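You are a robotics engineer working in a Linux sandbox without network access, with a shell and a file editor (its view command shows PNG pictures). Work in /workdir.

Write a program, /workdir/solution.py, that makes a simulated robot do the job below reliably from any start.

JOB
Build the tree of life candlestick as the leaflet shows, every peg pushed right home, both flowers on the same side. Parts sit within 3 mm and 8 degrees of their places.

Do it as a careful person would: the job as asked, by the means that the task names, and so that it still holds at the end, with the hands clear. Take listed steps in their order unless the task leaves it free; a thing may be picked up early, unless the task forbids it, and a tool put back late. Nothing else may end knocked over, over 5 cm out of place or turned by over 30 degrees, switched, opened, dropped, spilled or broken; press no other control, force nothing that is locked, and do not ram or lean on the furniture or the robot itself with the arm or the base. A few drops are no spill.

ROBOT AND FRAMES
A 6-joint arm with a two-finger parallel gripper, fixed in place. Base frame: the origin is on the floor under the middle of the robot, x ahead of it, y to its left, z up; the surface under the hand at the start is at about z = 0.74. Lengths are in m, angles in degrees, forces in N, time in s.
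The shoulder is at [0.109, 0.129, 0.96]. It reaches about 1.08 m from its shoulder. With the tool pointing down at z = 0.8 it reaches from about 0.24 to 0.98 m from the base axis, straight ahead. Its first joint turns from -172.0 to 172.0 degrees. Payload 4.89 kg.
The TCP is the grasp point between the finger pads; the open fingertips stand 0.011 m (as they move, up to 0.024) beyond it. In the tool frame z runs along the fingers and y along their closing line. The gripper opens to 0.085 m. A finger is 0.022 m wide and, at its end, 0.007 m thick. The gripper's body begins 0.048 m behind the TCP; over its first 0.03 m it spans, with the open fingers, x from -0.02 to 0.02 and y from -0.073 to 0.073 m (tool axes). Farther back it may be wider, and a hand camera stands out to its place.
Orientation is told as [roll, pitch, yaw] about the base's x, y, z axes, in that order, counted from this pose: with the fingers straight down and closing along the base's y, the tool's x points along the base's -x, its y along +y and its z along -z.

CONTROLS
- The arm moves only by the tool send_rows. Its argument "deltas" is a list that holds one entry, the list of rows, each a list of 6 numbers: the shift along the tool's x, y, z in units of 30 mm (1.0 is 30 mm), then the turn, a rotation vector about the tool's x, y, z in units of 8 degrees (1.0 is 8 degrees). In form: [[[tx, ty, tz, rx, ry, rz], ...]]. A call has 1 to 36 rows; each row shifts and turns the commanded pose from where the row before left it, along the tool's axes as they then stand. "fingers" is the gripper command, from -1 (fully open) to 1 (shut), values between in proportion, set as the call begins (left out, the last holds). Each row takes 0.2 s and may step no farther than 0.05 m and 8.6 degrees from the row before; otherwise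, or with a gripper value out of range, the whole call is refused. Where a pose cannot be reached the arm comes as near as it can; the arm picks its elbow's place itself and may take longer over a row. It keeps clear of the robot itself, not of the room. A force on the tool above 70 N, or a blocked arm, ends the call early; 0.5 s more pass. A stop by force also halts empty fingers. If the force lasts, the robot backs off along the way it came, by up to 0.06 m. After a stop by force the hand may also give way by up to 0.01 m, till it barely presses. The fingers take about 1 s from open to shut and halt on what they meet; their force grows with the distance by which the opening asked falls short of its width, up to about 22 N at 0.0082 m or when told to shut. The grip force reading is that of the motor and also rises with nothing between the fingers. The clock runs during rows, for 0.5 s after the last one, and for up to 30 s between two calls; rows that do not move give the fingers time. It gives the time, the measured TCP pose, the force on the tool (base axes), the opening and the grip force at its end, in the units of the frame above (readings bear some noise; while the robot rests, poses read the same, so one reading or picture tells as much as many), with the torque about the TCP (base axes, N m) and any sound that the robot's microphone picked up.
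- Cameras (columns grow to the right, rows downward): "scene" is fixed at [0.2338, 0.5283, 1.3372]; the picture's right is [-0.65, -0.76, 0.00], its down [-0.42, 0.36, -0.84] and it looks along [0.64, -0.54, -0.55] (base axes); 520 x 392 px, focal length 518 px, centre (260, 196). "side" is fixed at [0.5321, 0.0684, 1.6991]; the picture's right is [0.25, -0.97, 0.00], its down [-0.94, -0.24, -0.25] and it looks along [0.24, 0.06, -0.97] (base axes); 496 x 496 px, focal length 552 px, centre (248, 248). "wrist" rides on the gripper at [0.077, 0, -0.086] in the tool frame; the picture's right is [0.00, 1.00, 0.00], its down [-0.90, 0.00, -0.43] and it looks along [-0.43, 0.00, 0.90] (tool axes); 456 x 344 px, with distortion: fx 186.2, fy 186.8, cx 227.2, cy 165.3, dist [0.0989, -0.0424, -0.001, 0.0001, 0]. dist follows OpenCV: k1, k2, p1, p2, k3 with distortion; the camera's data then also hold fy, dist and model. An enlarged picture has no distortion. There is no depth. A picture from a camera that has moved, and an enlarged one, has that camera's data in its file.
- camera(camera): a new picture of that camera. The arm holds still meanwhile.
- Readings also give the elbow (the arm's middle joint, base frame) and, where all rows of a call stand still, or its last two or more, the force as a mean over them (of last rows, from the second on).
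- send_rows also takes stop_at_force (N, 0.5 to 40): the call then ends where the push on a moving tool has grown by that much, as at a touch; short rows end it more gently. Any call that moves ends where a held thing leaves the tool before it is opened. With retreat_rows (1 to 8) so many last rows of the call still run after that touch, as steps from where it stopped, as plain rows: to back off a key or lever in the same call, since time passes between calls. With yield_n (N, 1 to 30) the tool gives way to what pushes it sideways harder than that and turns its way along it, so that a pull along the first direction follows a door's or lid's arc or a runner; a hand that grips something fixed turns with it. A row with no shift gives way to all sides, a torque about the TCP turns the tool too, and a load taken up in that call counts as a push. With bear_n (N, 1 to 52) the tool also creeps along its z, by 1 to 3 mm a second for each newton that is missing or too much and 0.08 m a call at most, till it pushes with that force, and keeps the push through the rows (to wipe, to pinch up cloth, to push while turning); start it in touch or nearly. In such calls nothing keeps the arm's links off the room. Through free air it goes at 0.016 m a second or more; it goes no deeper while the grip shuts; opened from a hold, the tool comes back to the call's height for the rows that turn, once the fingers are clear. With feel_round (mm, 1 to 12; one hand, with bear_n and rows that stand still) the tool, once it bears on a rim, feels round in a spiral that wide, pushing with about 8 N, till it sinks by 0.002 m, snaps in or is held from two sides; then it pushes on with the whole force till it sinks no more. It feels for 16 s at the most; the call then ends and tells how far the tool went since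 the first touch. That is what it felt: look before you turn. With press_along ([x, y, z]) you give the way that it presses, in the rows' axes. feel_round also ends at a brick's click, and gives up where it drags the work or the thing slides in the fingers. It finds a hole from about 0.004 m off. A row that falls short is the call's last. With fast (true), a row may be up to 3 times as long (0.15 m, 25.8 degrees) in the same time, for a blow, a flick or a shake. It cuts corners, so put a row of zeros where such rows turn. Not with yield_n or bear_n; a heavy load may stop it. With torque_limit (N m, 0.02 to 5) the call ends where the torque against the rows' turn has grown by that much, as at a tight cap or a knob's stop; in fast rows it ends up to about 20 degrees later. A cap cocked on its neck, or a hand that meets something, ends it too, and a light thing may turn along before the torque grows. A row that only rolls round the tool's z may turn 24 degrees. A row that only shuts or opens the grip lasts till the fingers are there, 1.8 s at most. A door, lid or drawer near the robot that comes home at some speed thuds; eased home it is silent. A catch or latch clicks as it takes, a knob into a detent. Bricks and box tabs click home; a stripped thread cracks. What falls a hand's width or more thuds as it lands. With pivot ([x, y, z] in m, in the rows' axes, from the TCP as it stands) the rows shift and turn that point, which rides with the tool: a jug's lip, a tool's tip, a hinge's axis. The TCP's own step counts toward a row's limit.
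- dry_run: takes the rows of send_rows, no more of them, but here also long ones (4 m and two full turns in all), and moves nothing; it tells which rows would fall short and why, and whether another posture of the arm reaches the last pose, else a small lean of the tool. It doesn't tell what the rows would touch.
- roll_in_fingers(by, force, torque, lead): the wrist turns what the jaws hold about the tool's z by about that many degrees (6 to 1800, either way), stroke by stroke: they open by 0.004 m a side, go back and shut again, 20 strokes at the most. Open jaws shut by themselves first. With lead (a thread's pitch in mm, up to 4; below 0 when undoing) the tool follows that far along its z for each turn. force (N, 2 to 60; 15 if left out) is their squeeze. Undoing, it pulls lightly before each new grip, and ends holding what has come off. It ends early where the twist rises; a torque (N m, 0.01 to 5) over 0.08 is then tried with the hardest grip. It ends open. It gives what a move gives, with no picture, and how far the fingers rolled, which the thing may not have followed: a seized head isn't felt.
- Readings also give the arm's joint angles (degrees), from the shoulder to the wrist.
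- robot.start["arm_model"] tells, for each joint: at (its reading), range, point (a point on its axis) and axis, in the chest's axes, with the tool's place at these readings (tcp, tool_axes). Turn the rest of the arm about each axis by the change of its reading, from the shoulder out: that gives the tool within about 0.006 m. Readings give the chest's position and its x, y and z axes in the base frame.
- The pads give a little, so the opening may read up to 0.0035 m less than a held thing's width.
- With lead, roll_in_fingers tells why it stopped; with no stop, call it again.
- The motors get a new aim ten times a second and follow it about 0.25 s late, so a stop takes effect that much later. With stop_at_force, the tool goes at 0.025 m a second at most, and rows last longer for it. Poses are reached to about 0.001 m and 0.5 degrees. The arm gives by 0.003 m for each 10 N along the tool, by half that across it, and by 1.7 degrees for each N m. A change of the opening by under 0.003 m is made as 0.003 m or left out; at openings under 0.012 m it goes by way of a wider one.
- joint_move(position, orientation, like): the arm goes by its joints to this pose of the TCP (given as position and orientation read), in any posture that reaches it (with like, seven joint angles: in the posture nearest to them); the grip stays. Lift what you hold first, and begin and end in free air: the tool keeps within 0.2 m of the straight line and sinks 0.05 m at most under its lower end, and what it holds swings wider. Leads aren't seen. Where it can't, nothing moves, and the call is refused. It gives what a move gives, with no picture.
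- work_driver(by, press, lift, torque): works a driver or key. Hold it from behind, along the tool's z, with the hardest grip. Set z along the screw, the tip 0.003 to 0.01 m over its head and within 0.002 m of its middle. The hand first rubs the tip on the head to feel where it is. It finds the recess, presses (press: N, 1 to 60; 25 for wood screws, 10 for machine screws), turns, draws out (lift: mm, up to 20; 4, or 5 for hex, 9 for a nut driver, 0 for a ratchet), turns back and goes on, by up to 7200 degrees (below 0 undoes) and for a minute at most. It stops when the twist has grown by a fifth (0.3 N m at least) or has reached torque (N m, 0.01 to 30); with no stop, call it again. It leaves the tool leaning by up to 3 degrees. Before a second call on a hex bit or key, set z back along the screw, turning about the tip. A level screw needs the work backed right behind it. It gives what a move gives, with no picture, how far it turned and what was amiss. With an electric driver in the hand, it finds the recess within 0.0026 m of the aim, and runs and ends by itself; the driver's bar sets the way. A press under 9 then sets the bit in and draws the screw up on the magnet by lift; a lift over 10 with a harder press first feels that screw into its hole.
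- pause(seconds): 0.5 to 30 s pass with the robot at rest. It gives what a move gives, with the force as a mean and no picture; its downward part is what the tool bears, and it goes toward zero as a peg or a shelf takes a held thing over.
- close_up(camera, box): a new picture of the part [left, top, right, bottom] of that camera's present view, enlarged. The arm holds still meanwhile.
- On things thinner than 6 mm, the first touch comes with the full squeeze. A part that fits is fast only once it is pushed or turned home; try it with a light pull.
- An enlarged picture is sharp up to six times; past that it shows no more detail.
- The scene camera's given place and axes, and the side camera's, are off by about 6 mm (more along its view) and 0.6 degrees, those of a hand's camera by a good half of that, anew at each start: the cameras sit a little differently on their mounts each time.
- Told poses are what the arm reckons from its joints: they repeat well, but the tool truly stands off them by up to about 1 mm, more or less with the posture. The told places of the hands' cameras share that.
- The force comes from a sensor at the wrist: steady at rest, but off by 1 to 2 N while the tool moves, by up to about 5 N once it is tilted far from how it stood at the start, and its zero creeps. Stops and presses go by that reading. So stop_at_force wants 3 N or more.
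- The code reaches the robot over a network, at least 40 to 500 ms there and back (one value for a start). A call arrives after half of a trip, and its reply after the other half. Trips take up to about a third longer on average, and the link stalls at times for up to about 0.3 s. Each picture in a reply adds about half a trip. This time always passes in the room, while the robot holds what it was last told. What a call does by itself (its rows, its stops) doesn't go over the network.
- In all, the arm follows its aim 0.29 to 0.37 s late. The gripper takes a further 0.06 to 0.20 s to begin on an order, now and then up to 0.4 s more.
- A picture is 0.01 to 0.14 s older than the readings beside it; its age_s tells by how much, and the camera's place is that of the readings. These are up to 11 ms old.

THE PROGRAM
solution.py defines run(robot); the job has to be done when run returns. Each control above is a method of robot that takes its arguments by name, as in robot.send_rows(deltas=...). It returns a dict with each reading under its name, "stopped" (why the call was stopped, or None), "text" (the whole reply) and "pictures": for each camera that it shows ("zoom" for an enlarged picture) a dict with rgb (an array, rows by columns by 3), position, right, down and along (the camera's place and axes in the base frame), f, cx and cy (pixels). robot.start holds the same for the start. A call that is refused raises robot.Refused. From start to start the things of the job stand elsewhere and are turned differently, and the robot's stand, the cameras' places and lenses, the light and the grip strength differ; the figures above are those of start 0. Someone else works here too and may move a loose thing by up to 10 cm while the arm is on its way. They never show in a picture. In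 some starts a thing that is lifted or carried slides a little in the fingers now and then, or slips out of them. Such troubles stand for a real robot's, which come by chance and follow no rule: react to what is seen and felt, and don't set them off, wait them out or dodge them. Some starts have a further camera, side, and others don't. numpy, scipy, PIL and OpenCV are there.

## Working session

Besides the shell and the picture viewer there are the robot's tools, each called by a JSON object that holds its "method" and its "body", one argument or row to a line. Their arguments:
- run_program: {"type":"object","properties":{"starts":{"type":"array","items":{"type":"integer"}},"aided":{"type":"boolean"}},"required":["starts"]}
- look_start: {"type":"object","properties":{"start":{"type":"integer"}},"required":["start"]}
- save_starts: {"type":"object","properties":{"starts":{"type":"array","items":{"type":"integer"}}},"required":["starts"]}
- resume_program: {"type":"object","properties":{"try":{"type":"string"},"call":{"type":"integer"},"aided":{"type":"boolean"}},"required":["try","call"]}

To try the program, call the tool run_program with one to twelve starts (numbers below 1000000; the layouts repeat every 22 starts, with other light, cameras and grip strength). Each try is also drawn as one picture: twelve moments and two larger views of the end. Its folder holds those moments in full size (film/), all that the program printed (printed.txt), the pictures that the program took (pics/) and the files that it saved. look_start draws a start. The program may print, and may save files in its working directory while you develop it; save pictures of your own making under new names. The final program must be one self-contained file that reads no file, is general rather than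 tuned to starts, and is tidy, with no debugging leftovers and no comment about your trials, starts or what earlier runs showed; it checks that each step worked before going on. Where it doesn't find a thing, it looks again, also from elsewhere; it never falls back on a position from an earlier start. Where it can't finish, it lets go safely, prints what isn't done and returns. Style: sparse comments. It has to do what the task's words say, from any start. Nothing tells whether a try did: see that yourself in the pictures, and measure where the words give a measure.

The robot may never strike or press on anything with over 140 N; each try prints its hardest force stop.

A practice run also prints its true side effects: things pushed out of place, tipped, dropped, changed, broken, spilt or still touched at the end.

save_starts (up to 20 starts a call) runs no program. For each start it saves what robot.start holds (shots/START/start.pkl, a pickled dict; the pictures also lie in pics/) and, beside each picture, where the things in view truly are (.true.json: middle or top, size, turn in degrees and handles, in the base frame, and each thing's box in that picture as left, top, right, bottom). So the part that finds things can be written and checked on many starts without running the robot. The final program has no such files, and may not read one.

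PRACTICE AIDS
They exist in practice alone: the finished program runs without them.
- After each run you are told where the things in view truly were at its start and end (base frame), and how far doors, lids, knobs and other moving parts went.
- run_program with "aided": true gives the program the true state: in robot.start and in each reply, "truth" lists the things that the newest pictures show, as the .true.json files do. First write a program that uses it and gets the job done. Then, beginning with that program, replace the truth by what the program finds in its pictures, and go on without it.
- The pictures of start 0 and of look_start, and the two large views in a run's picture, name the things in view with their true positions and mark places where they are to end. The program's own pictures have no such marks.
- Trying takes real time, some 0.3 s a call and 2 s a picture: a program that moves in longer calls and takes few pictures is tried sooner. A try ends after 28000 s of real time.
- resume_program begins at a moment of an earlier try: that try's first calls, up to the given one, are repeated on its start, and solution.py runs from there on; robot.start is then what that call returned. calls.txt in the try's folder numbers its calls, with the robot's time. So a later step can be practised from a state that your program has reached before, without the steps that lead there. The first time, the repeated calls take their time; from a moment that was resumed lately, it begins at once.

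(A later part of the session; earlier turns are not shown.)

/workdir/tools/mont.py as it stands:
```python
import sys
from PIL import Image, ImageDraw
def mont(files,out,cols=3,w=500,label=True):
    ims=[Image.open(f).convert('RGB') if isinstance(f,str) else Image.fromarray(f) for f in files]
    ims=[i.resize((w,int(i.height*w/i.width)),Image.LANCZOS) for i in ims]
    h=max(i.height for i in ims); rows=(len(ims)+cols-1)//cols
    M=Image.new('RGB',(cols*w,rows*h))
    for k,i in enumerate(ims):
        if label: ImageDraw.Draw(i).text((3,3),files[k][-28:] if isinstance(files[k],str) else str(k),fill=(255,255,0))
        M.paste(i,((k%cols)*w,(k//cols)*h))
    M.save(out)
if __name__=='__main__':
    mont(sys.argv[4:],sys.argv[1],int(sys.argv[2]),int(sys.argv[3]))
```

```bash
cd /workdir && cat src/e_find.py src/f_plan.py src/g_steps.py
```

```text
# ---------------------------------------------------------------- finding things

AREA = np.array([(0.25, -0.5), (1.2, 0.6)])
PAPER = ((0.0, 0.0), (0.04, -0.07), 0.035)
BARE = ((0.1, -0.17), (0.17, -0.32), 0.04)
WING = ((-0.2, 0.25), (-1.0, 1.0), 0.12)
ODD_COLOURS = [((-0.5, -0.05), (-1.6, 0.1), 0.15), ((0.25, 0.5), (0.5, 1.0), 0.13)]
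HOLES = np.array([(-72, -26, 0), (-72, 26, 0), (-22, -26, 0), (-22, 26, 0), (26, 0, 0)]) * MM
CANDLE_HOLES = np.array([(72, -26, 0), (72, 26, 0)]) * MM
DRILLED_TOP, PEGGED_TOP = TABLE + 0.018, TABLE + 0.022
LEVELS = (TABLE, TABLE + 0.009, DRILLED_TOP, PEGGED_TOP)


def lattice(*spans):
    return np.stack(np.meshgrid(*spans, indexing='ij'), -1)


def level_grid(step, z):
    return lattice(np.arange(*AREA[:, 0], step), np.arange(*AREA[:, 1], step), [z])[:, :, 0]


def read_off(views, points, layer):
    """A layer of each view at the points, and where the views see them past the hand."""
    values, seen = [], []
    for view in views:
        if view.clear is None:
            corners = np.array(list(itertools.product((-1, 1), repeat=3)))
            shapes = [np.c_[apply(box.T, corners * box.half), np.zeros(8)] for box in hand_boxes(view)]
            covered = paint(hulls(shapes, np.eye(4), view), view.size) | (view.rgb.max(2) == 0)
            view.clear = 1 - cv2.dilate(covered, np.ones((5, 5)))
        pixels = view.project(points)
        values.append(sample(layer(view), pixels))
        seen.append(view.inside(pixels, 1) & (sample(view.clear, pixels) > 0))
    return np.array(values), np.array(seen)


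def likeness(views, points, tint, pale=False):
    """The mean and the least likeness to a tint at the points, over the views that see them."""
    like, seen = read_off(views, points, lambda view: colours(view).like(tint) * (colours(view).light if pale else 1))
    count = seen.sum(0)
    return (like * seen).sum(0) / np.maximum(count, 1), np.where(seen, like, 1).min(0) * (count >= min(2, len(views)))


def balance_white(views):
    """Takes the light's colour from the table's wood."""
    points = lattice(np.arange(0.55, 0.85, 0.004), np.arange(-0.12, 0.22, 0.004), [TABLE])
    rgb, seen = read_off(views, points, lambda view: cv2.blur(view.rgb, (3, 3)).astype(np.float32))
    found = tints(rgb[seen])
    wood = np.median(found, 0)
    for radius in (0.12, 0.08, 0.05, 0.05):
        wood = np.median(found[np.linalg.norm(found - wood, axis=1) < radius], 0)
    Colours.white = wood - WOOD


def find_leaflet(views):
    """The frame at the middle of the leaflet's lower edge, y pointing behind it; None if there is no such edge."""
    step = 0.004
    grid = level_grid(step, TABLE)
    paper, wood = (likeness(views, grid, tint)[0].astype(np.float32) for tint in (PAPER, BARE))
    middle, best = np.array([*grid.mean((0, 1))[:2], TABLE]), (0.45, None)
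    local = lattice(*[np.arange(-0.6, 0.6, step)] * 2, [0])[:, :, 0]
    for yaw in np.arange(-180, 0, 1.5):
        points = apply(upright(*middle, yaw), local)
        cells = (points[..., 1::-1] - AREA[0, ::-1]) / step
        white, bare = sample(paper, cells), sample(wood, cells)
        edge = np.roll(cv2.blur(white, (3, 105)), -2, 1) * np.roll(cv2.blur(bare, (3, 105)), 2, 1)
        ends = np.roll(cv2.blur(white, (3, 3)), -2, 1)
        score = edge - 0.15 * (np.roll(ends, 56, 0) + np.roll(ends, -56, 0))
        k = np.unravel_index(score.argmax(), score.shape)
        if score[k] > best[0]:
            best = score[k], upright(*points[k], yaw)
    return best[1]


def leaflet_boxes(T):
    """The leaflet, the back of the table, and the neighbours' things on both sides."""
    slope = T @ pose(turn(EX, 59))
    return [Box(slope @ pose(at=(0, 0.155, -0.03)), (0.218, 0.158, 0.033)),
            Box(slope @ pose(at=(0, 0.17, -0.09)), (0.9, 0.17, 0.03)),
            Box(T @ pose(at=(0, 0.5, 0.3)), (1.2, 0.25, 0.5)),
            Box(T @ pose(at=(0.75, -0.2, 0)), (0.27, 0.4, 0.13))]


def find_drilled_block(views):
    """The drilled block's pose from its holes, x pointing to the candles."""
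    step = 0.0012
    grid = level_grid(step, DRILLED_TOP)
    bright, seen = read_off(views, grid, lambda view: colours(view).smooth[..., 0])
    around = np.array([cv2.morphologyEx(b, cv2.MORPH_CLOSE, np.ones((13, 13))) for b in bright])
    dark = (np.clip(1 - bright / (around + 1), 0, 0.5) * seen).sum(0) / np.maximum(seen.sum(0), 1)
    wooden = cv2.blur(likeness(views, grid, ((0.05, -0.08), (0.17, -0.3), 0.05))[0], (17, 17))
    _, _, stats, centres = cv2.connectedComponentsWithStats(((dark > 0.24) & (wooden > 0.55)).astype(np.uint8))
    round_ = (stats[:, 4] > 18) & (stats[:, 2:4].max(1) < 14) & (stats[:, 4] > 0.5 * stats[:, 2:4].max(1) ** 2)
    spots = (AREA[0] + step * centres[round_, ::-1]) @ [1, 1j]
    holes, best = HOLES[:, :2] @ [1, 1j], (3.6, None)
    for (a, b), (p, q) in itertools.product(itertools.permutations(spots[:60], 2), itertools.combinations(holes, 2)):
        if abs(abs(b - a) - abs(q - p)) < 0.003:
            apart = np.abs((a + (holes - p) * (b - a) / (q - p))[:, None] - spots)
            hit = apart.min(1) < 0.004
            if hit.sum() >= 3:
                own, found = holes[hit], spots[apart.argmin(1)[hit]]
                yaw = np.angle(np.vdot(own - own.mean(), found - found.mean()))
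                at = found.mean() - own.mean() * np.exp(1j * yaw)
                T = upright(at.real, at.imag, DRILLED_TOP, np.degrees(yaw))
                candles = apply(T, CANDLE_HOLES)[:, None] + np.linspace(0.01, 0.04, 6)[:, None] * EZ
                score = hit.sum() + 1.5 * likeness(views, candles, CANDLE.tint)[0].mean()
                if score > best[0]:
                    best = score, T
    return best[1]


def find_clutter(views, leaflet):
    """Boxes round the dish and the packet, told by their colours."""
    step = 0.004
    grid = level_grid(step, TABLE + 0.012)
    odd = np.max([likeness(views, grid, tint)[0] for tint in ODD_COLOURS], 0) > 0.45
    odd &= apply(inv(leaflet), grid)[..., 1] < 0
    count, labels = cv2.connectedComponents(cv2.dilate(odd.astype(np.uint8), np.ones((3, 3))))
    boxes = []
    for k in range(1, count):
        if (odd & (labels == k)).sum() > 25:
            (x, y), size, yaw = cv2.minAreaRect(grid[labels == k][:, :2].astype(np.float32))
            boxes.append(Box(upright(x, y, TABLE + 0.01, yaw), (size[0] / 2, size[1] / 2, 0.01)))
    return boxes


def candidates(kind, views, leaflet):
    """Places on the table where the views agree on the part's colour, the likeliest first."""
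    step = 0.004
    heights = [h for h in (0.006, 0.013, 0.02, 0.028, 0.037, 0.048, 0.062) if h < 2 * kind.middle[2] + 0.012]
    grid = level_grid(step, TABLE)
    mass = 0
    for height in heights:
        mean, least = likeness(views, grid + height * EZ, kind.tint, kind.pale)
        mass += (least + 0.5 * mean ** 3).astype(np.float32)
    local = apply(inv(leaflet), grid)
    mass *= local[..., 1] < np.where(np.abs(local[..., 0]) < 0.22, -0.003, 0.06)
    size = np.clip(kind.radius / 3, 0.005, 0.025) / step
    score = cv2.GaussianBlur(mass, (0, 0), size) - kind.pale * cv2.GaussianBlur(mass, (0, 0), 3 * size)
    peaks = (score >= cv2.dilate(score, np.ones((int(3 * size) | 1,) * 2))) & (score > 0.12)
    score = np.minimum(score, 2) / (1 + (np.hypot(local[..., 0], local[..., 1] + 0.18) / 0.42) ** 4)
    if kind is BIRD:
        wings = np.max([likeness(views, grid + height * EZ, WING)[0] for height in (0.008, 0.014, 0.02)], 0)
        score *= 0.15 + np.clip(cv2.dilate(wings, np.ones((5, 5))) / 0.25, 0, 1) * (cv2.blur(wings, (9, 9)) < 0.2)
    return grid[peaks][np.argsort(-score[peaks])]


def guesses(kind, near, views):
    """Resting poses near a place that put the part on its colour in all views, the likeliest first."""
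    step = max(kind.radius / 30, 0.0012)
    n, reach = int(kind.radius / step) + 9, 8
    origin = np.array([near[0] - n * step, near[1] - n * step, TABLE])
    top = 0.024 + 2 * max(kind.middle[2], 0.013)
    space = origin + step * lattice(*[np.arange(2 * n + 1)] * 2, np.arange(int(top / step) + 2))
    mean, least = likeness(views, space, kind.tint, kind.pale)
    volume = (mean + least) / 2
    shifts = lattice(*[np.arange(-reach, reach + 1)] * 2, [0]).reshape(-1, 3)
    found = []
    for rest in kind.rests:
        span = 360 if abs(rest[2, 2]) < 0.99 else 360 / kind.fold if kind.fold else 1
        options = []
        for yaw in np.arange(0, span, 12):
            T = kind.lying(turn(EZ, yaw) @ rest, near[0], near[1], TABLE)
            for level in LEVELS:
                cells = ((apply(T, kind.inner) + (level - TABLE) * EZ - origin) / step).round().astype(int)
                strides = np.array(volume.strides) // volume.itemsize
                scores = volume.ravel().take((cells @ strides)[None] + (shifts @ strides)[:, None], mode='clip').mean(1)
                lift = (level - TABLE) * EZ
                options.append((scores.max() - 0.02 * (level > TABLE), shifted(T, step * shifts[scores.argmax()] + lift)))
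        options.sort(key=lambda o: -o[0])
        chosen = options[:1]
        for score, T in options:
            if len(chosen) < 3 and all(gap(T, other)[1] > 50 or gap(T, other)[0] > 0.008 for _, other in chosen):
                chosen.append((score, T))
        found += chosen
    found.sort(key=lambda o: -o[0])
    return [T for score, T in found[:9] if score > max(0.3, found[0][0] - 0.17)]


def settled(kind, T):
    """The pose set straight, if the part stands on a known level; else None."""
    level = min(LEVELS, key=lambda z: abs(z - kind.lowest(T)))
    up = EZ * np.sign(T[2, 2])
    if angle(T[:3, 2], up) > 7 or abs(level - kind.lowest(T)) > 0.003:
        return None
    return kind.lying(swing(T[:3, 2], up) @ T[:3, :3], *apply(T, kind.middle)[:2], level)


STANDING, LYING = spread((8, 8, 0.4), (0.3, 0.3, 15)), spread((8, 8, 3), (8, 8, 15))


def locate(kind, near, views, boxes, starts=()):
    """The pose near a place that fits the views best, and how well."""
    best = None, 0.0
    for T in list(starts) + guesses(kind, near, views):
        T, met = fit(kind, T, views, LYING, boxes, (4, 3, 2, 1.3, 1, 0.8))
        straight = settled(kind, T)
        if straight is not None:
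            straight, other = fit(kind, straight, views, STANDING, boxes, (1.5, 1, 0.8))
            if other > met - 0.06:
                T, met = straight, other + 0.02
        met *= min(1, 0.5 + likeness(views, apply(T, kind.inner), kind.tint, kind.pale)[0].mean() / 1.3)
        met += 0.05 * (T[2, 2] > 0.99)
        if met > best[1]:
            best = T, met
        if met > 1.02:
            break
    return best


def find(kind, count, views, leaflet, boxes, expected=(), taken=()):
    """The poses of up to so many parts of a kind, looked for first where expected, and not at the taken points."""
    found = []
    options = [(apply(T, kind.middle), [T]) for T in expected]
    for near, starts in options + [(near, []) for near in candidates(kind, views, leaflet)[:count + 6]]:
        known = np.array(list(taken) + [apply(T, kind.middle) for _, T in found]).reshape(-1, 3)
        if sum(met > 0.8 for met, _ in found) >= count or (np.linalg.norm((known - near)[:, :2], axis=1) < 0.012).any():
            continue
        T, met = locate(kind, near, views, boxes, starts)
        if met > 0.5 and (np.linalg.norm(known - apply(T, kind.middle), axis=1) > 0.012).all():
            found.append((met + 0.2 * len(starts), T))
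    return [T for _, T in sorted(found, key=lambda f: -f[0])[:count]]


# ---------------------------------------------------------------- choosing grasps and views

# Where on the pads a part is taken: mm from the tip, mm off their middle, and the cost of that.
PADS = [(10, 0, 0), (6, 0, 0.6), (16, 0, 0.4), (4, 0, 1.6), (6, 5, 1.0), (6, -5, 1.0), (4, 7, 2.5), (4, -7, 2.5)]
APPROACH = 0.07


class Grasp:
    """A way to hold a part: the tool's pose in the part's frame, and the width between the pads."""

    def __init__(self, tool, width, cost):
        self.tool, self.width, self.cost = tool, width, cost

    def opening(self, spare):
        return min(self.width + spare, 0.085)


def grasps(kind, best_lean):
    """All grasps of a kind; they cost least where the camera sees the peg best."""
    found = []
    for (x, z, line, width, cost), lean, (depth, off, extra) in itertools.product(kind.grips, range(-170, 181, 10), PADS):
        for y in (line, -line) if x or kind.fold == 1 else (line,):
            rot = np.c_[np.cross(EZ, y), y, -EZ] @ turn(EY, -lean)
            at = np.array([x, 0, z]) * MM - rot @ [off * MM, 0, fingertip(width * MM) - depth * MM]
            found.append(Grasp(pose(rot, at), width * MM, cost + extra + min(abs(lean - best_lean) / 15, 4)))
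    return found


def strain(tools):
    """The cost of tool poses that lean far or come near the joints' limits."""
    slack = joints_for(tools)[1]
    tilt = np.degrees(np.arccos(np.clip(-tools[:, 2, 2], -1, 1)))
    return np.where((slack > 2) & (tilt < 100), (tilt / 55) ** 2 + np.clip(22 - slack, 0, None) / 7, np.inf)


def moved(tools, by):
    out = tools.copy()
    out[:, :3, 3] += by
    return out


def best_pose(tools, width, opening, rise, boxes):
    """Of tool poses at which to take or leave a part, the one with the most room: its cost and number."""
    ways = [moved(tools, -back * tools[:, :3, 2]) for back in (0, 0.02, 0.045, APPROACH)] + [moved(tools, rise)]
    cost = np.max([strain(way) for way in (ways[0], ways[3], ways[4])], 0)
    usable = np.isfinite(cost)
    if not usable.any():
        return np.inf, 0
    room = np.minimum(clearance(np.concatenate([way[usable] for way in ways]), hand_balls(opening), boxes, 0.03)
                      .reshape(len(ways), -1).min(0), clearance(tools[usable], hand_balls(width), boxes, 0.03))
    cost[usable] += np.where(room > 0.7 * MM, 9 * MM / (np.abs(room) + MM), np.inf)
    return cost.min(), cost.argmin()


def suits(kind, grasp, opening):
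    """Whether the hand passes the part itself, and then touches it with the pads alone."""
    shut, boxes = hand_balls(grasp.width), kind.boxes(inv(grasp.tool))
    balls = [shut[shut[:, 3] > 0.004] + [0, 0, 0, 0.002]]
    balls += [hand_balls(opening) - [0, 0, back, 0] for back in (0, 0.012, 0.025, 0.04)]
    balls = np.vstack(balls)
    return min((box.distance(balls[:, :3]) - balls[:, 3]).min() for box in boxes) > 0.001


def plan_grasp(kind, T, goals, rise, best_lean, boxes):
    """The best way to take a part to one of the goals: (cost, grasp, the part's pose for it, opening), or None."""
    if not kind.fold and abs(T[2, 2]) < 0.95:
        T = T @ upright(0, 0, 0, np.degrees(np.arctan2(T[2, 1], T[2, 0])))
    takes, options = T @ kind.turns, []
    for grasp in grasps(kind, best_lean):
        options.append((grasp.cost + strain(takes @ grasp.tool).min() + strain(goals @ grasp.tool).min(), grasp))
    best = np.inf,
    for bound, grasp in sorted(options, key=lambda o: o[0]):
        if bound + 0.6 >= best[0]:
            break
        leave = None
        for spare, extra in ((0.018, 0), (0.009, 1)):
            opening = grasp.opening(spare)
            take, number = best_pose(takes @ grasp.tool, grasp.width, opening, 0.04 * EZ, boxes)
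            if grasp.cost + take + extra < best[0] and suits(kind, grasp, opening):
                if leave is None:
                    leave = best_pose(goals @ grasp.tool, grasp.width, grasp.opening(0.008), rise, boxes)[0]
                if grasp.cost + take + extra + leave < best[0]:
                    best = grasp.cost + take + extra + leave, grasp, takes[number], opening
    return best if len(best) > 1 else None


def viewpoints(targets, distance, leans, start, balls, boxes, count):
    """Free tool poses from which the camera sees the targets (points, and boxes that may hide them) from different sides."""
    points = np.vstack([points for points, _ in targets])
    middle = (points.min(0) + points.max(0)) / 2
    options = np.array([looking_at(middle, yaw, lean, distance * far)
                        for yaw in range(-160, 161, 20) for lean in leans for far in (1, 1.35)])
    options = options[(joints_for(options)[1] > 6) & (clearance(options, balls, boxes) > 0.025)]
    eyes = options[:, :3, 3] + options[:, :3, :3] @ MOUNT[:3, 3]
    cost = np.linalg.norm(eyes - middle, axis=1) / distance
    for points, blockers in targets:
        covered = np.zeros(len(eyes) * len(points), bool)
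        for box in blockers:
            covered |= box.hides(np.tile(points, (len(eyes), 1)), np.repeat(eyes, len(points), 0))
        cost += 4 / len(targets) ** 0.5 * covered.reshape(len(eyes), len(points)).mean(1)
    chosen = []
    while len(chosen) < count and np.isfinite(cost).any():
        k = np.argmin(cost + [gap(start, T)[0] + gap(start, T)[1] / 250 for T in options])
        start = options[k]
        chosen.append(start)
        cost[np.array([angle(eye - middle, eyes[k] - middle) < 38 for eye in eyes])] = np.inf
    return chosen


# ---------------------------------------------------------------- the leaflet's steps

class Step:
    """A part and its seat in its parent: how deep it goes in, how hard it is pushed, how the hand best leans."""

    def __init__(self, name, kind, parent, at, depth, push, lean):
        self.name, self.kind, self.parent = name, kind, parent
        self.depth, self.push, self.lean = depth * MM, push, lean
        self.seat = pose(np.c_[EX, EZ, -EY] if kind is FLOWER else np.eye(3), np.array(at) * MM)


STEPS = [Step('trunk', TRUNK, 'foot', (0, 0, 12.8), 16.5, 4, 15),
         Step('bough', BOUGH, 'trunk', (0, 0, 76.5), 46, 4, 0),
         Step('left flower', FLOWER, 'bough', (-36.1, 7, 13.1), 15, 0, 40),
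         Step('right flower', FLOWER, 'bough', (36.1, 7, 13.1), 15, 0, 40),
         Step('wreath', WREATH, 'trunk', (0, 0, 100.5), 22, 4, 10),
         Step('left socket', SOCKET, 'bough', (-65.9, 0, 34.7), 8.5, 1.2, 25),
         Step('right socket', SOCKET, 'bough', (65.9, 0, 34.7), 8.5, 1.2, 25),
         Step('left candle', CANDLE, 'left socket', (0, 0, 14.5), 11, 1.2, 20),
         Step('right candle', CANDLE, 'right socket', (0, 0, 14.5), 11, 1.2, 20),
         Step('bird', BIRD, 'wreath', (0, 0, 86), 8, 3, 20)]


def foot_yaw(foot, views):
    """The foot's pose with its yaw set to its dots, by the least turn."""
    around = np.vstack([view.on_level(match_dots(view, foot, 0.013)[0], foot[2, 3] + DOTS[0, 2]) for view in views])
    around = apply(inv(foot), around)
    around = around[np.abs(np.hypot(around[:, 0], around[:, 1]) - DOTS[0, 0]) < 2.5 * MM]
    if len(around) < 6:
        return foot
    return foot @ upright(0, 0, 0, np.degrees(np.angle(np.exp(12j * np.arctan2(around[:, 1], around[:, 0])).sum())) / 12)


def misfit(step, parent, T):
    """How far (m) and how askew (degrees) a part is from its seat."""
    seat = parent @ step.seat
    askew = angle(T[:3, 2], seat[:3, 2])
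    if step.kind.fold in (1, 2):
        askew = min(gap(T @ twist, seat)[1] for twist in step.kind.turns)
    return np.linalg.norm(apply(T, step.kind.middle) - apply(seat, step.kind.middle)), askew
```

```bash
cd /workdir && cat src/h_table.py dev/dbg.py dev/e7.py dev/see.py dev/lib.py
```

```text
# ---------------------------------------------------------------- what is on the table

# Tool places, yaws and leans for looking over the table; the second set is for looking again.
SURVEYS = [[((0.57, 0.27, 1.16), -22, 5), ((0.60, -0.04, 1.16), 8, 3), ((0.76, -0.19, 1.13), 18, 6), ((0.85, 0.08, 1.11), -12, 4)],
           [((0.50, 0.10, 1.14), 25, 4), ((0.66, 0.30, 1.14), -45, 4), ((0.84, -0.06, 1.12), -15, 4), ((0.66, -0.26, 1.12), 40, 4)]]
DOT_VIEWS = [(0, 0, (0, 0, 0)), (0, 0, (0, -0.13, 0)), (20, 30, (0, 0, 0)), (90, 0, (-0.02, 0, 0)),
             (-90, 20, (0, 0, 0)), (-150, 0, (-0.05, 0, 0))]


class Part:
    def __init__(self, kind, T):
        self.kind, self.T = kind, T

    @property
    def middle(self):
        return apply(self.T, self.kind.middle)

    @property
    def corners(self):
        return apply(self.T, self.kind.corners)


class Table:
    """What is known of the things on the table, and the moves and looks among them."""

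    def __init__(self, robot):
        self.arm = Arm(robot)
        self.leaflet, self.drilled, self.pegged, self.clutter = None, None, None, []
        self.loose, self.tree = [], {}
        self.overview, self.surveys = [], 0

    def boxes(self, *skip):
        out = self.clutter + ([] if self.leaflet is None else leaflet_boxes(self.leaflet))
        for T, width in ((self.drilled, 0.1), (self.pegged, 0.11)):
            if T is not None:
                height = (T[2, 3] - TABLE) / 2
                out.append(Box(shifted(T, -height * EZ), (0.096, width / 2 + 0.001, height)))
        parts = self.loose + list(self.tree.values())
        return out + [box for part in parts if part not in skip for box in part.kind.boxes(part.T)]

    def balls(self):
        hand = hand_balls(self.arm.opening)
        return hand if self.arm.load is None else np.vstack([hand, self.arm.load[0].balls(self.arm.load[1])])

    def way_to(self, T):
        for margin in (0.035, 0.015):
            legs = find_path(self.arm.aim, T, self.balls(), self.boxes(), margin)
            if legs is not None:
                return legs
        return None

    def go(self, T):
        legs = self.way_to(T)
        if legs is None:
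            raise Trouble('there is no free way')
        if not self.arm.travel(legs, 0.04 if self.arm.load is None else 0.025):
            raise Trouble('the arm was stopped on its way')

    def views_of(self, parts, distance, leans, count=2):
        """Enlarged pictures of the parts from different sides."""
        targets = [(apply(part.T, part.kind.inner[:30]), self.boxes(part)) for part in parts]
        corners = np.vstack([part.corners + 0.008 * way for part in parts for way in (EX, -EX, EY, -EY, EZ)])
        views = []
        for T in viewpoints(targets, distance, leans, self.arm.aim, self.balls(), self.boxes(), count + 2):
            if len(views) < count and self.way_to(T) is not None:
                self.go(T)
                views.append(self.arm.close_up(corners, 0.06))
        if not views:
            raise Trouble('there is no place to look from')
        return views

    def look_over(self):
        views = []
        for at, yaw, lean in SURVEYS[self.surveys % 2]:
            self.go(pose(turn(EZ, yaw) @ turn(EY, -lean) @ DOWN, at))
            views.append(self.arm.panorama())
            keep(views[-1], 'pan')  #DEV
        self.surveys += 1
        self.overview = views
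        if self.leaflet is None:
            balance_white(views)
            self.leaflet = find_leaflet(views)
        if self.leaflet is None:
            raise Trouble('the leaflet is not found')

    def calibrate(self):
        """Finds the foot, and from its dots how the camera sits on the hand."""
        places = candidates(FOOT, self.overview, self.leaflet)
        if not len(places):
            raise Trouble('the foot is not found')
        foot, first, sights = upright(*places[0]), None, []
        anything = [Box(pose(at=(0.7, 0, TABLE)), (0.6, 0.6, 0.125))]
        for yaw, lean, off in DOT_VIEWS:
            T = looking_at(foot[:3, 3] + off, yaw, lean, 0.27)
            legs = find_path(self.arm.aim, T, self.balls(), self.boxes() + anything)
            if legs is None or not self.arm.travel(legs):
                continue
            view = self.arm.close_up(apply(foot, FOOT.corners), 0.05)
            keep(view, 'dots')  #DEV
            seen = foot_in(view, foot, [])
            if seen is not None:
                if first is None:
                    first = foot = seen
                seen = seen @ upright(0, 0, 0, 30 * round((yaw_of(first) - yaw_of(seen)) / 30))
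                sights.append((view, *match_dots(view, seen, 0.003)))
        if len(sights) < 4:
            raise Trouble('the dots on the foot are not seen')
        error, foot, miss = mount_from_dots(sights, upright(*foot[:2, 3], TABLE, yaw_of(foot)))
        print('cal', error[:3, 3] * 1e3, np.degrees(rotvec(error[:3, :3])), show(foot), miss, [len(x[1]) for x in sights])  #DEV
        if miss > 0.45:
            raise Trouble('the foot has moved while it was measured')
        self.arm.mount_error = error
        for view in self.overview:
            view.camera = view.told @ error
        self.leaflet = find_leaflet(self.overview)
        self.tree['foot'] = Part(FOOT, self.facing_us(foot))

    def facing_us(self, foot):
        """Of the foot's two poses, the one whose flower side, -y, is the easier to reach."""
        away = unit((foot[:3, 3] - SHOULDER) * [1, 1, 0]) + 0.4 * self.leaflet[:3, 1]
        return foot if foot[:3, 1] @ away > 0 else foot @ upright(0, 0, 0, 180)

    def find_tree(self):
        """Finds the foot again, and its yaw from its hole or from what stands on it."""
        foot, views = self.tree['foot'], self.overview
        for near in [foot.T[:3, 3]] + list(candidates(FOOT, views, self.leaflet)[:2]):
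            T, met = fit(FOOT, pose(foot.T[:3, :3], near), views, spread((30, 30, 0.5), 0.02), (), (15, 10, 6, 3, 1.5, 1))
            if met > 0.55:
                break
        else:
            raise Trouble('the foot is not found')
        T = foot_yaw(T, views)
        if gap(T, foot.T)[0] > 0.006 and len(self.tree) == 1:
            seen = foot_in(self.views_of([Part(FOOT, T)], 0.27, (0,), 1)[0], T, [])
            if seen is None:
                raise Trouble('the hole in the foot is not seen')
            T = self.facing_us(seen)
        elif gap(T, foot.T)[0] > 0.006:
            def colour_met(F):
                return sum(likeness(views, apply(F @ inv(foot.T) @ part.T, part.kind.inner), part.kind.tint)[0].mean()
                           for part in self.tree.values()) - gap(F, foot.T)[1] / 3000
            T = max((T @ upright(0, 0, 0, 30 * k) for k in range(12)), key=colour_met)
        move = T @ inv(foot.T)
        for part in self.tree.values():
            part.T = move @ part.T

    def check_tree(self, views):
        """Fits the built parts to the views from the foot up; those that are not home leave the tree."""
        foot = self.tree['foot']
        T, met = fit(FOOT, foot.T, views, spread((4, 4, 0.5), 0.05), self.boxes(foot), (4, 2.5, 1.5, 1, 0.8))
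        if met < 0.4:
            raise Trouble('the foot is not where it was')
        move = foot_yaw(T, views) @ inv(foot.T)
        for part in self.tree.values():
            part.T = move @ part.T
        astray, note = {}, []
        for step in STEPS:
            part, parent = self.tree.get(step.name), self.tree.get(step.parent)
            if part is not None and parent is not None:
                seat = parent.T @ step.seat
                starts = [seat @ twist for twist in (upright(0, 0, 0, 20 * k) for k in range(3 if step.kind is FLOWER else 1))]
                stiffness = spread(2.5, (3, 3, 12), seat[:3, :3])
                part.T, met = max((fit(step.kind, T, views, stiffness, self.boxes(part), (5, 3.5, 2, 1.3, 1, 0.8))
                                   for T in starts), key=lambda result: result[1])
                off, askew = misfit(step, parent.T, part.T)
                note.append(f'{step.name} {met:.2f} {(apply(inv(seat), part.middle) - step.kind.middle) * 1e3} {askew:.1f}')  #DEV
                if met > 0.4 and off < 0.0026 and askew < 7.5:
                    continue
            if part is not None:
                astray[step.name] = self.tree.pop(step.name)
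        print('  check', show(foot.T), '\n     '.join([''] + note))  #DEV
        return astray

    def survey(self):
        """Looks over the whole table and finds all things anew."""
        self.look_over()
        views = self.overview
        if 'foot' not in self.tree:
            self.calibrate()
        else:
            self.find_tree()
        self.clutter = find_clutter(views, self.leaflet)
        drilled = find_drilled_block(views)
        self.drilled = self.drilled if drilled is None else drilled
        before, self.loose = self.loose, []
        for kind in (BOUGH, WREATH, TRUNK, SOCKET, FLOWER, CANDLE, BIRD):
            built = [part for part in self.tree.values() if part.kind is kind]
            count = sum(step.kind is kind for step in STEPS) - len(built) - (self.arm.load is not None and self.arm.load[0] is kind)
            expected = [part.T for part in before if part.kind is kind]
            if kind is CANDLE and self.drilled is not None:
                expected += [self.drilled @ pose(at=hole - 0.009 * EZ) for hole in CANDLE_HOLES]
            if count:
                found = find(kind, count, views, self.leaflet, self.boxes(), expected, [part.middle for part in built])
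                self.loose += [Part(kind, T) for T in found]
            if kind is WREATH:
                self.place_pegged_block(before)
        print('survey', [f'{p.kind.name} {show(p.T)}' for p in self.loose])  #DEV

    def place_pegged_block(self, before):
        """The pegged block lies under the bough and the wreath as long as they stand on it."""
        def standing(parts, kind):
            return [part.T for part in parts if part.kind is kind and part.T[2, 2] > 0.99 and abs(part.T[2, 3] - PEGGED_TOP) < 0.004]

        bough, wreath, earlier = standing(self.loose, BOUGH), standing(self.loose, WREATH), standing(before, WREATH)
        if bough and wreath:
            T = upright(*bough[0][:2, 3], PEGGED_TOP, yaw_of(bough[0]) + 180 * (apply(inv(bough[0]), wreath[0][:3, 3])[1] > 0))
            self.pegged = T @ pose(at=(0.004, -0.028, 0))
        elif wreath and earlier and self.pegged is not None and gap(wreath[0], earlier[0])[0] > 0.005:
            now = min(wreath[0] @ WREATH.turns, key=lambda T: gap(T, earlier[0])[1])
            self.pegged = now @ inv(earlier[0]) @ self.pegged


import pickle
np.set_printoptions(precision=4, suppress=True, linewidth=200)
LOG = []
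KEYS = {'clock','position','orientation','wrist_force','ft_torque','grip_width','finger_force','joint angles','elbow','chest position','chest axes',"joints allow a turn about the tool's z of",'mean force'}
def say(a, tag=''):
    r = a.last
    print(tag, f"t={r['clock']}", (a.at[:3,3]*1e3).round(1), 'aim-at', ((a.aim[:3,3]-a.at[:3,3])*1e3).round(1), 'F', a.force.round(1), 'M', r['ft_torque'], 'w', r['grip_width'], r['finger_force'], r['stopped'] or '', [l for l in r['text'].split('\n') if l.split(':')[0] not in KEYS] or '')
def keep(v, tag, **k):
    LOG.append(dict(tag=tag, v=dict(v.__dict__,colours=None,clear=None,load=None if v.load is None else (v.load[0].name,v.load[1])), **k)); return v
def dump(): pickle.dump(LOG, open('log.pkl', 'wb'))
def truth(r, name): return [t for t in r['truth'] if name in t['name'] and 'size' in t]
def truth_boxes(r, skip=()):
    return [Box(upright(*t['centre'], t['yaw']), np.array(t['size'])/2) for t in r['truth'] if 'size' in t and not any(s in t['name'] for s in skip)]
def cube(P, h): return np.array(P) + h*np.array(list(itertools.product((-1,1),repeat=3)))*.6
def draw(v, items, name=None):
    im = cv2.resize(v.rgb, None, fx=2, fy=2, interpolation=cv2.INTER_CUBIC)
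    for kind, T in items:
        P, N = silhouette(kind.pieces, T, v, [])
        for q in (v.project(P) if len(P) else []): cv2.circle(im, tuple(((q*2+.5)*16).round().astype(int).tolist()), 12, (0,255,255), -1, cv2.LINE_AA, 4)
    if name: cv2.imwrite(name, im[..., ::-1])
    return im
def show(T): return f"{(T[:3,3]*1e3).round(1)} z{np.degrees(T[:2,2]).round(1)} yaw {yaw_of(T):.1f}"
import traceback, io, contextlib
def run(robot):
    out=io.StringIO(); j=Job(robot)
    with contextlib.redirect_stdout(out):
        try:
            j.build(); j.withdraw()
            print('LEFT',[s.name for s in j.left_to_do()])
        except Exception: print(traceback.format_exc()[-700:])
    dump(); t=out.getvalue(); open('out.txt','w').write(t)
    L=t.strip().split('\n'); print(' | '.join([l[15:] for l in L if l.startswith('Looking')]+[L[-1][:150]]),'JAM',t.count('JAM'),'SLID',t.count('SLID'))
exec(open('/workdir/dev/lib.py').read())
L=load(sys.argv[1])
if len(sys.argv)==2:
    last=None; out=[]
    for i,l in enumerate(L):
        k=l['tag'][:4]+':'+l.get('kind','')[:3]
        if k!=last: out.append(f'{i} {k}')
        last=k
    print(', '.join(out)); sys.exit()
ims=[]; idx=[]
for a in sys.argv[2].split(','):
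    idx+=list(range(int(a.split('-')[0]),int(a.split('-')[-1])+1))
for i in idx:
    l=L[i]; v=l['v']; items=[]
    if l.get('T') is not None: items.append((globals()[l['kind'].upper()],l['T']))
    if v.load and l['tag']=='parent': items.append((v.load[0],v.tool@v.load[1]))
    for n,T in l.get('tree',{}).items(): items.append((globals()[n.split()[-1].upper()],T))
    g=v.rgb; v.rgb=(255*(g/255.)**.7).astype(np.uint8)
    im=draw(v,items); cv2.putText(im,f"{i} {l['tag']}",(5,40),0,1.3,(255,255,0),2); ims.append(im)
cols=int(sys.argv[3]) if len(sys.argv)>3 else 4
mont(ims,'view/a.png',cols,1500//cols,label=False)
import sys, json, glob, os, time; sys.path.insert(0,'/workdir/tools')
from mont import mont
_src=''.join(open(f).read() for f in sorted(glob.glob('/workdir/src/[a-y]_*.py')))
exec(_src+open('/workdir/dev/dbg.py').read())
def pic(path, me=np.eye(4), width=.085):
    d=json.load(open(path.replace('.png','.json'))); d['rgb']=cv2.imread(path)[...,::-1].copy()
    if 'f' not in d: print(d.keys())
    return View(d, me, width)
def load(run):
    L=pickle.load(open(f'/workdir/runs/{run}/log.pkl','rb'))
    for l in L:
        v=View.__new__(View); v.__dict__.update(dict(load=None),**l['v']); v.colours=v.clear=None; l['v']=v
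        if v.load: v.load=(globals()[v.load[0].upper()],v.load[1])
    return L
FIX={0:((1.009,.319,-52),(.954,-.009,-40),(.678,.227,-41)),2:((.981,.195,-38),(.877,-.134,-45),(.6,.091,-44)),5:((.974,.31,-44),(.75,-.065,-38),(.593,.125,-29)),
7:((.824,.32,-46),(.771,-.099,-45),(.563,.169,-56)),11:((.876,.325,-44),(.806,-.064,-45),None),12:((.912,.358,-46),(.786,-.052,-55),(.531,.146,-35)),
14:((.958,.282,-49),(.877,-.064,-45),(.598,.169,-60)),15:((.906,.254,-35),(.841,-.099,-45),(.548,.102,-39)),17:((1.034,.232,-39),(.901,-.102,-48),(.712,.217,-62)),19:(None,(.983,-.028,-45),(.74,.259,-30))}
NAME={'candlestick foot':FOOT,'clay trunk':TRUNK,'clay bough':BOUGH,'clay wreath':WREATH,'clay bird':BIRD,'candle socket':SOCKET,'candle':CANDLE,'clay flower':FLOWER}
def true_parts(s):
    th={}
    for f in glob.glob(f'/workdir/shots/{s%22}/pics/*.true.json')+glob.glob(f'/workdir/shots/{s%22}/*.true.json'):
        d=json.load(open(f)); d=d if isinstance(d,list) else d.get('things',d)
        for t in d:
            if t['name'] in NAME: th[(t['name'],tuple(t['centre']))]=t
    return [(NAME[t['name']],upright(*(np.array(t['centre'])-[0,0,t['size'][2]/2]),t['yaw']),t) for t in th.values()]
def ortho(v,T,xr,yr,z=0,s=2):
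    u=np.arange(xr[0]*s,xr[1]*s)/s; w=np.arange(yr[1]*s,yr[0]*s,-1)/s
    G=np.zeros((len(w),len(u),3))+z; G[...,0]=u[None]; G[...,1]=w[:,None]
    px=v.project(apply(T,G*MM)).astype(np.float32); return cv2.remap(v.rgb,px[...,0],px[...,1],cv2.INTER_CUBIC)
```

```bash
cd /workdir && cat src/i_job.py
```

```text
# ---------------------------------------------------------------- building

SHORT = 4 * MM  # a flower is let go this far from home, and then pinched in
TRIALS = np.array([(0, 0), (1.2, 0), (-1.2, 0), (0, 1.1), (0, -1.1), (2.4, 0), (-2.4, 0), (1.2, 1.1), (-1.2, -1.1),
                   (1.2, -1.1), (-1.2, 1.1), (3.6, 0), (-3.6, 0)]) * MM


def backed(tool, by):
    return shifted(tool, -by * tool[:3, 2])


class Job(Table):
    """Takes the parts and builds them in."""

    def __init__(self, robot):
        super().__init__(robot)
        self.held = self.seen = None

    def goals(self, step):
        """The poses in which a step's part may be let go."""
        seat = self.tree[step.parent].T @ step.seat
        if step.kind is FLOWER:
            return shifted(seat, SHORT * seat[:3, 2]) @ CANDLE.turns
        mouth = apply(seat, step.depth * EZ)
        return pose(self.tree['foot'].T[:3, :3], mouth - step.depth * EZ) @ step.kind.turns

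    def free_spot(self, kind, near, boxes):
        """A bare place on the wooden table with room around it."""
        step = 0.01
        grid = level_grid(step, TABLE)
        wood = cv2.medianBlur((likeness(self.overview, grid, BARE)[0] > 0.4).astype(np.uint8), 5)
        room = np.min([box.distance(grid + 0.01 * EZ) for box in boxes], 0) - kind.radius
        edge = cv2.distanceTransform(wood, cv2.DIST_L2, 5) * step - kind.radius
        score = np.minimum(room, 0.07) + 0.7 * np.minimum(edge, 0.05) - 0.06 * np.linalg.norm(grid - near, axis=2)
        score -= np.clip(np.abs(np.hypot(grid[..., 0], grid[..., 1]) - 0.72) - 0.17, 0, None)
        return grid[np.unravel_index(score.argmax(), score.shape)]

    def resting_poses(self, kind, near, boxes):
        """For each way in which a part can lie, the most upright first, its poses on a free spot."""
        x, y, _ = self.free_spot(kind, near, boxes)
        for rest in sorted(kind.rests, key=lambda rest: -rest[2, 2]):
            yield np.array([kind.lying(turn(EZ, yaw) @ rest @ twist[:3, :3], x, y, TABLE)
                            for yaw in range(0, 360, 30) for twist in (kind.turns if kind.fold else kind.turns[:1])])

    def fetch(self, step):
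        """Takes a part for a step; one that cannot be taken fit for its seat is first laid down better."""
        kind = step.kind
        for _ in range(4):
            parts = [part for part in self.loose if part.kind is kind]
            if not parts:
                raise Trouble(f'no {kind.name} is found')
            part = max(parts, key=lambda p: p.T[2, 2])
            views = self.views_of([part], max(0.17, 2.8 * kind.radius), (15, 32))
            T, met = locate(kind, part.middle, views, self.boxes(part), [part.T])
            for v in views: keep(v, 'locate', kind=kind.name, T=T, start=part.T)  #DEV
            if met < 0.55:
                raise Trouble(f'the {kind.name} is not where it was')
            print('  locate', show(T), f'met {met:.2f} moved {(T[:3, 3] - part.T[:3, 3]) * 1e3}')  #DEV
            part.T, goals, boxes = T, self.goals(step), self.boxes(part)
            plan = plan_grasp(kind, T, goals, (step.depth + 0.015) * goals[0][:3, 2], step.lean, boxes)
            if plan is not None:
                return self.take(part, *plan[1:])
            for goals in self.resting_poses(kind, part.middle, boxes):
                plan = plan_grasp(kind, T, goals, 0.03 * EZ, step.lean, boxes)
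                if plan is not None:
                    break
            else:
                raise Trouble(f'the {kind.name} cannot be gripped where it is')
            self.take(part, *plan[1:])
            self.lay_down()
        raise Trouble(f'the {kind.name} does not come to lie well')

    def take(self, part, grasp, T, opening):
        arm, kind = self.arm, part.kind
        print('  grasp', show(grasp.tool), f'lean {np.degrees(np.arctan2(-grasp.tool[2, 0], -grasp.tool[2, 2])):.0f} open {opening * 1e3:.0f} tool', show(T @ grasp.tool))  #DEV
        part.T, views = T, []
        arm.fingers(opening)
        self.go(backed(T @ grasp.tool, APPROACH))
        stiffness = spread(1, (0.7, 0.7, 2) if kind is CANDLE or settled(kind, T) is None else (0.3, 0.3, 2))
        for back in (0.03, 0, 0):
            views.append(arm.close_up(part.corners, 0.2))
            part.T, met = fit(kind, part.T, views, stiffness, self.boxes(part), belief=T)
            fresh = fit(kind, part.T, views[-1:], stiffness, self.boxes(part), (1,))[1]
            keep(views[-1], 'approach', kind=kind.name, T=part.T)  #DEV
            print('   near', f'met {met:.2f} {fresh:.2f}', (part.T[:3, 3] - T[:3, 3]) * 1e3, 'tool off', (inv(part.T @ grasp.tool) @ views[-1].tool)[:3, 3] * 1e3)  #DEV
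            if fresh < 0.35:
                arm.line(backed(T @ grasp.tool, APPROACH))
                raise Trouble(f'the {kind.name} has moved')
            if not arm.line(backed(part.T @ grasp.tool, back) @ inv(views[-1].tool) @ arm.aim, 0.005, 2, stop_at_force=6):
                arm.line(backed(arm.aim, 0.05))
                raise Trouble(f'the hand met something on its way to the {kind.name}')
        arm.fingers(0, rest=3)
        say(arm, '   grip')  #DEV
        if abs(arm.width - grasp.width) > 0.004:
            arm.fingers(opening)
            arm.line(backed(arm.aim, APPROACH))
            raise Trouble(f'the {kind.name} is not gripped')
        view = arm.close_up(part.corners, 0.12)
        axes = view.tool[:3, :3]
        self.seen = inv(view.tool) @ fit(kind, part.T, [view], spread((4, 1.5, 4), (3, 12, 3), axes), self.boxes(part))[0]
        held = fit(kind, part.T, [view], spread((0.4, 1.5, 0.4), (2, 0.8, 3), axes), self.boxes(part))[0]
        keep(view, 'gripped', kind=kind.name, T=held, before=part.T)  #DEV
        print('   held', show(inv(part.T) @ held), ' loose', show(inv(part.T) @ view.tool @ self.seen))  #DEV
        self.loose.remove(part)
        self.held = inv(view.tool) @ held
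        arm.load, arm.opening = (kind, self.held), arm.width
        arm.line(shifted(arm.aim, 0.04 * EZ), 0.008, 1)

    def track(self):
        """Looks how the held part lies in the hand, and gives its pose."""
        arm = self.arm
        kind, H = arm.load
        view = arm.close_up(apply(arm.at @ H, kind.corners), 0.12)
        arm.check_hold()
        axes, boxes = view.tool[:3, :3], self.boxes()
        T, met = fit(kind, view.tool @ self.seen, [view], spread((4, 0.5, 4), (1.5, 12, 1.5), axes), boxes, (5, 3.5, 2, 1.3, 1, 0.8))
        change = inv(view.tool) @ T @ inv(self.seen)
        middle = apply(self.held, kind.middle)
        drift, sight = apply(change, middle) - middle, unit(middle - MOUNT[:3, 3])
        across = np.cross(drift, sight)[1]
        print('   track', f'met {met:.2f} across {across * 1e3:.2f} along {drift @ sight * 1e3:.2f}', np.degrees(rotvec(change[:3, :3])).round(1), end=' ')  #DEV
        if abs(across) > 0.6 * MM or abs(drift @ sight) > 2.5 * MM or gap(change, np.eye(4))[1] > 4:
            self.held, self.seen = change @ self.held, change @ self.seen
            print('SLID', end=' ')  #DEV
        T = fit(kind, view.tool @ self.held, [view], spread((0.2, 0.6, 0.2), (1, 0.4, 1), axes), boxes, (1.5, 1, 0.8))[0]
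        keep(view, 'track', kind=kind.name, T=T)  #DEV
        print('tip', ((inv(view.tool) @ T)[:3, 3] * 1e3).round(2))  #DEV
        arm.load = kind, inv(view.tool) @ T
        return T

    def carry(self, target, step=0.006):
        """Moves the held part straight to a pose."""
        arm = self.arm
        arm.line(target @ inv(arm.at @ arm.load[1]) @ arm.aim, step, 3)

    def align(self, target):
        """Brings the held part onto the line of a pose, checked by pictures."""
        self.carry(target)
        for _ in range(4):
            miss = inv(target) @ self.track()
            print('   miss', show(miss))  #DEV
            if np.hypot(*miss[:2, 3]) < 0.3 * MM and abs(miss[2, 3]) < MM and gap(miss, np.eye(4))[1] < 1:
                break
            self.carry(target)

    def sink(self, goal, out, push):
        """Moves the held part in till it bears; gives how far it then is from the goal."""
        arm, free = self.arm, self.arm.force
        start = ((arm.at @ arm.load[1])[:3, 3] - goal[:3, 3]) @ out
        for _ in range(60):
            left = ((arm.at @ arm.load[1])[:3, 3] - goal[:3, 3]) @ out
            force = arm.force - free
            aside = force - (force @ out) * out
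            print('    ', f'{left * 1e3:.1f}', force.round(1), ((arm.at @ arm.load[1])[:3, 3] - goal[:3, 3]).round(4)[:2] * 1e3)  #DEV
            if force @ out > (push if left < 2 * MM else max(push, 2.2)) or left < -3.5 * MM:
                break
            stride = 1.2 * MM if left < 3 * MM else 1.5 * MM if start - left < 6 * MM else min(4 * MM, left - 1.5 * MM)
            give = 0.3 * MM * aside / max(1, np.linalg.norm(aside) / 2) * (np.linalg.norm(aside) > 0.7)
            arm.line(shifted(arm.aim, give - stride * out), rest=3)
        return left

    def release(self, rise=0.0):
        """Opens the hand and draws it back; gives the part as it was let go."""
        arm = self.arm
        if rise:
            arm.line(shifted(arm.aim, rise * EZ), rest=1)
        part = Part(arm.load[0], arm.at @ arm.load[1])
        arm.load = None
        arm.fingers(arm.width + 0.009, rest=2)
        arm.line(backed(arm.aim, 0.025), 0.005)
        arm.line(backed(arm.aim, 0.04), 0.012)
        return part

    def lay_down(self):
        """Sets the held part on a free spot, as upright as the grasp allows."""
        arm = self.arm
        kind, H = arm.load
        for goals in self.resting_poses(kind, arm.at[:3, 3] * [1, 1, 0] + TABLE * EZ, self.boxes()):
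            if not kind.fold:
                goals = (goals[:, None] @ kind.turns).reshape(-1, 4, 4)
            cost, number = best_pose(goals @ inv(H), arm.width, arm.width + 0.009, 0.03 * EZ, self.boxes())
            if np.isfinite(cost):
                break
        else:
            raise Trouble(f'there is no way to lay the {kind.name} down')
        self.go(shifted(goals[number] @ inv(H), 0.03 * EZ))
        self.align(shifted(goals[number], 0.005 * EZ))
        self.sink(goals[number], EZ, 1.0)
        self.loose.append(self.release())

    def measure(self, step, views):
        """Fits the part that takes the next one to pictures of its mouth."""
        parent = self.tree[step.parent]
        stiffness = spread((2.5, 2.5, 0.8), (0.05, 0.05, 0.05) if parent.kind is FOOT else (0.8, 0.8, 3))
        T, met = fit(parent.kind, parent.T, views, stiffness, self.boxes(parent), (4, 3, 2, 1.3, 1, 0.8))
        for v in views: keep(v, 'parent', kind=parent.kind.name, T=T)  #DEV
        print('   parent', f'met {met:.2f}', show(inv(parent.T) @ T))  #DEV
        if met < 0.4:
            raise Trouble(f'the {step.parent} is not where it was')
        parent.T = T

    def mouth_view(self, step):
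        parent = self.tree[step.parent]
        mouth = apply(parent.T @ step.seat, step.depth * EZ)
        reach = 0.06 if parent.kind is FOOT else 0.032
        return self.arm.close_up(mouth + np.clip(parent.corners - mouth, -reach, reach), 0.1)

    def build_in(self, step):
        """Puts the held part into its seat and lets it go there."""
        arm = self.arm
        goals = self.goals(step)
        out = goals[0][:3, 2]
        depth = step.depth - SHORT * (step.kind is FLOWER)
        rise = (depth + 0.015) * out
        cost, number = best_pose(goals @ inv(arm.load[1]), arm.width, arm.width + 0.008, rise, self.boxes())
        if not np.isfinite(cost):
            self.lay_down()
            raise Trouble(f'the {step.name} is not held fit for its seat')
        hover, views = shifted(goals[number] @ inv(arm.load[1]), rise), []
        for side in (1, -1):
            for aside, up in ((0.035, 0.012), (0.03, 0.04), (0.015, 0.02), (0.03, 0.08)):
                T = shifted(hover, side * aside * hover[:3, 1] + up * out)
                if clearance(T, self.balls(), self.boxes())[0] > 0.008 and self.way_to(T) is not None:
                    self.go(T)
                    views.append(self.mouth_view(step))
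                    break
        self.track()
        self.go(shifted(goals[number] @ inv(arm.load[1]), rise))
        self.measure(step, views + [self.mouth_view(step)])
        self.track()
        sight = arm.at[:3, :3] @ MOUNT[:3, 2]
        along = unit(sight - (sight @ out) * out)
        for a, b in TRIALS:
            goal = shifted(self.goals(step)[number], a * along + b * np.cross(out, along))
            if a == b == 0:
                self.align(shifted(goal, (depth + 0.006) * out))
            self.align(shifted(goal, (depth + 0.0025) * out))
            if self.slide_in(step, goal) if step.kind is FLOWER else self.sink(goal, out, step.push) < 2.5 * MM:
                self.tree[step.name] = self.release(0.001 * (step.push > 2))
                return
            print('   JAM', a, b)  #DEV
            self.carry(shifted(goal, (depth + 0.003) * out))
            if step.kind is FLOWER:
                self.measure(step, [self.mouth_view(step)])
        self.carry(shifted(goal, rise))
        self.lay_down()
        raise Trouble(f'the {step.name} does not go in')

    def slide_in(self, step, goal):
        """Pushes a flower in sideways. The bough gives way rather than resists, so pictures tell how deep it is."""
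        bough = self.tree['bough']
        for ahead, least in ((-4, 2.5), (0, 6), (3, 7)):
            self.carry(shifted(goal, -ahead * MM * goal[:3, 2]), 0.002)
            view = self.mouth_view(step)
            bough.T = fit(BOUGH, bough.T, [view], spread((1, 1, 0.4), (0.7, 0.7, 4)), self.boxes(bough), (5, 3.5, 2, 1.3, 1, 0.8))[0]
            inside = step.depth - (inv(bough.T @ step.seat) @ view.tool @ self.arm.load[1])[2, 3]
            keep(view, 'parent', kind='bough', T=bough.T)  #DEV
            print('   inside', f'{inside * 1e3:.1f}', show(bough.T), self.arm.force)  #DEV
            if inside < least * MM or inside > 10 * MM:
                break
        return inside > 7 * MM

    def pinch(self, step):
        """Squeezes a flower home against the back of the bough, which also sets the bough square."""
        arm, flower, bough = self.arm, self.tree[step.name], self.tree['bough']
        square = pose(self.tree['foot'].T[:3, :3], bough.T[:3, 3])
        back = apply(square, [step.seat[0, 3], 0.008, step.seat[2, 3]])
        tools = []
        for lean, yaw in itertools.product((0, 15, -15, 30, -30), (0, 180)):
            rot = square[:3, :3] @ turn(EZ, yaw) @ turn(EY, -lean) @ DOWN
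            tools.append(pose(rot, back - 0.014 * square[:3, 1] - (fingertip(0.03) - 0.008) * rot[:, 2]))
        cost, number = best_pose(np.array(tools), 0.03, 0.054, 0.02 * EZ, self.boxes(flower, bough))
        if not np.isfinite(cost):
            raise Trouble(f'the {step.name} cannot be pinched')
        tool = tools[number]
        arm.fingers(0.054)
        self.go(backed(shifted(tool, -0.003 * square[:3, 1]), 0.05))
        arm.line(shifted(tool, -0.003 * square[:3, 1]) @ inv(arm.picture().tool) @ arm.aim, 0.005, 1, stop_at_force=4)
        for width in (0.046, 0.040, 0.036, 0.033, 0.030):
            middle = shifted(tool, -min(0.003, width / 2 - 0.0145) * square[:3, 1])
            arm.line(middle @ inv(arm.at) @ arm.aim)
            arm.fingers(width, rest=2)
            say(arm, '   pinch')  #DEV
        arm.fingers(0, rest=3)
        say(arm, '   pinch')  #DEV
        home = 0.026 < arm.width < 0.0305
        arm.fingers(0.04, rest=2)
        arm.line(backed(arm.aim, 0.05), 0.008)
        if not home:
            raise Trouble(f'the {step.name} is not pinched home')

    def inspect(self):
        """Checks the whole tree, twice if in doubt; what is not home counts as loose again."""
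        self.arm.fingers(0.085)
        built = dict(self.tree)
        for distance, leans in ((0.27, (22, 40)), (0.24, (10, 31, 50))):
            self.tree = dict(built)
            views = self.views_of(list(built.values()), distance, leans)
            for v in views: keep(v, 'tree', tree={k: p.T for k, p in self.tree.items()})  #DEV
            astray = self.check_tree(views)
            if not astray:
                return
        self.loose += list(astray.values())
        raise Trouble(f'not home: {", ".join(astray)}')

    def half_in(self, step):
        """A flower that already sticks in the step's hole, if there is one."""
        seat = self.tree[step.parent].T @ step.seat
        for part in self.loose:
            off = apply(inv(seat), part.middle)
            if part.kind is step.kind is FLOWER and np.hypot(*off[:2]) < 0.005 and angle(part.T[:3, 2], seat[:3, 2]) < 20:
                return part
        return None

    def do(self, step):
        print(f'== {step.name}', self.arm.last['clock'])  #DEV
        part = self.half_in(step)
        if self.arm.load is not None and (self.arm.load[0] is not step.kind or part is not None):
            self.lay_down()
        if part is not None:
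            self.loose.remove(part)
            self.tree[step.name] = part
        else:
            if self.arm.load is None:
                self.fetch(step)
            self.build_in(step)
        if step.kind is FLOWER:
            self.pinch(step)
        self.inspect()

    def left_to_do(self):
        return [step for step in STEPS if step.name not in self.tree]

    def build(self):
        """Does the steps in their order; after any trouble it looks at everything anew."""
        for _ in range(14):
            try:
                self.survey()
                if len(self.tree) > 1 and self.arm.load is None:
                    self.inspect()
                while self.left_to_do():
                    self.do(self.left_to_do()[0])
                return
            except Trouble as trouble:
                print(f'Looking again: {trouble}.')

    def withdraw(self):
        """Lets go of what is still held and takes the hand away from the work."""
        try:
            if self.arm.load is not None:
                self.lay_down()
            self.go(pose(DOWN, (0.55, -0.05, 1.15)))
        except Trouble as trouble:
            print(f'The hand stays where it is: {trouble}.')
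```

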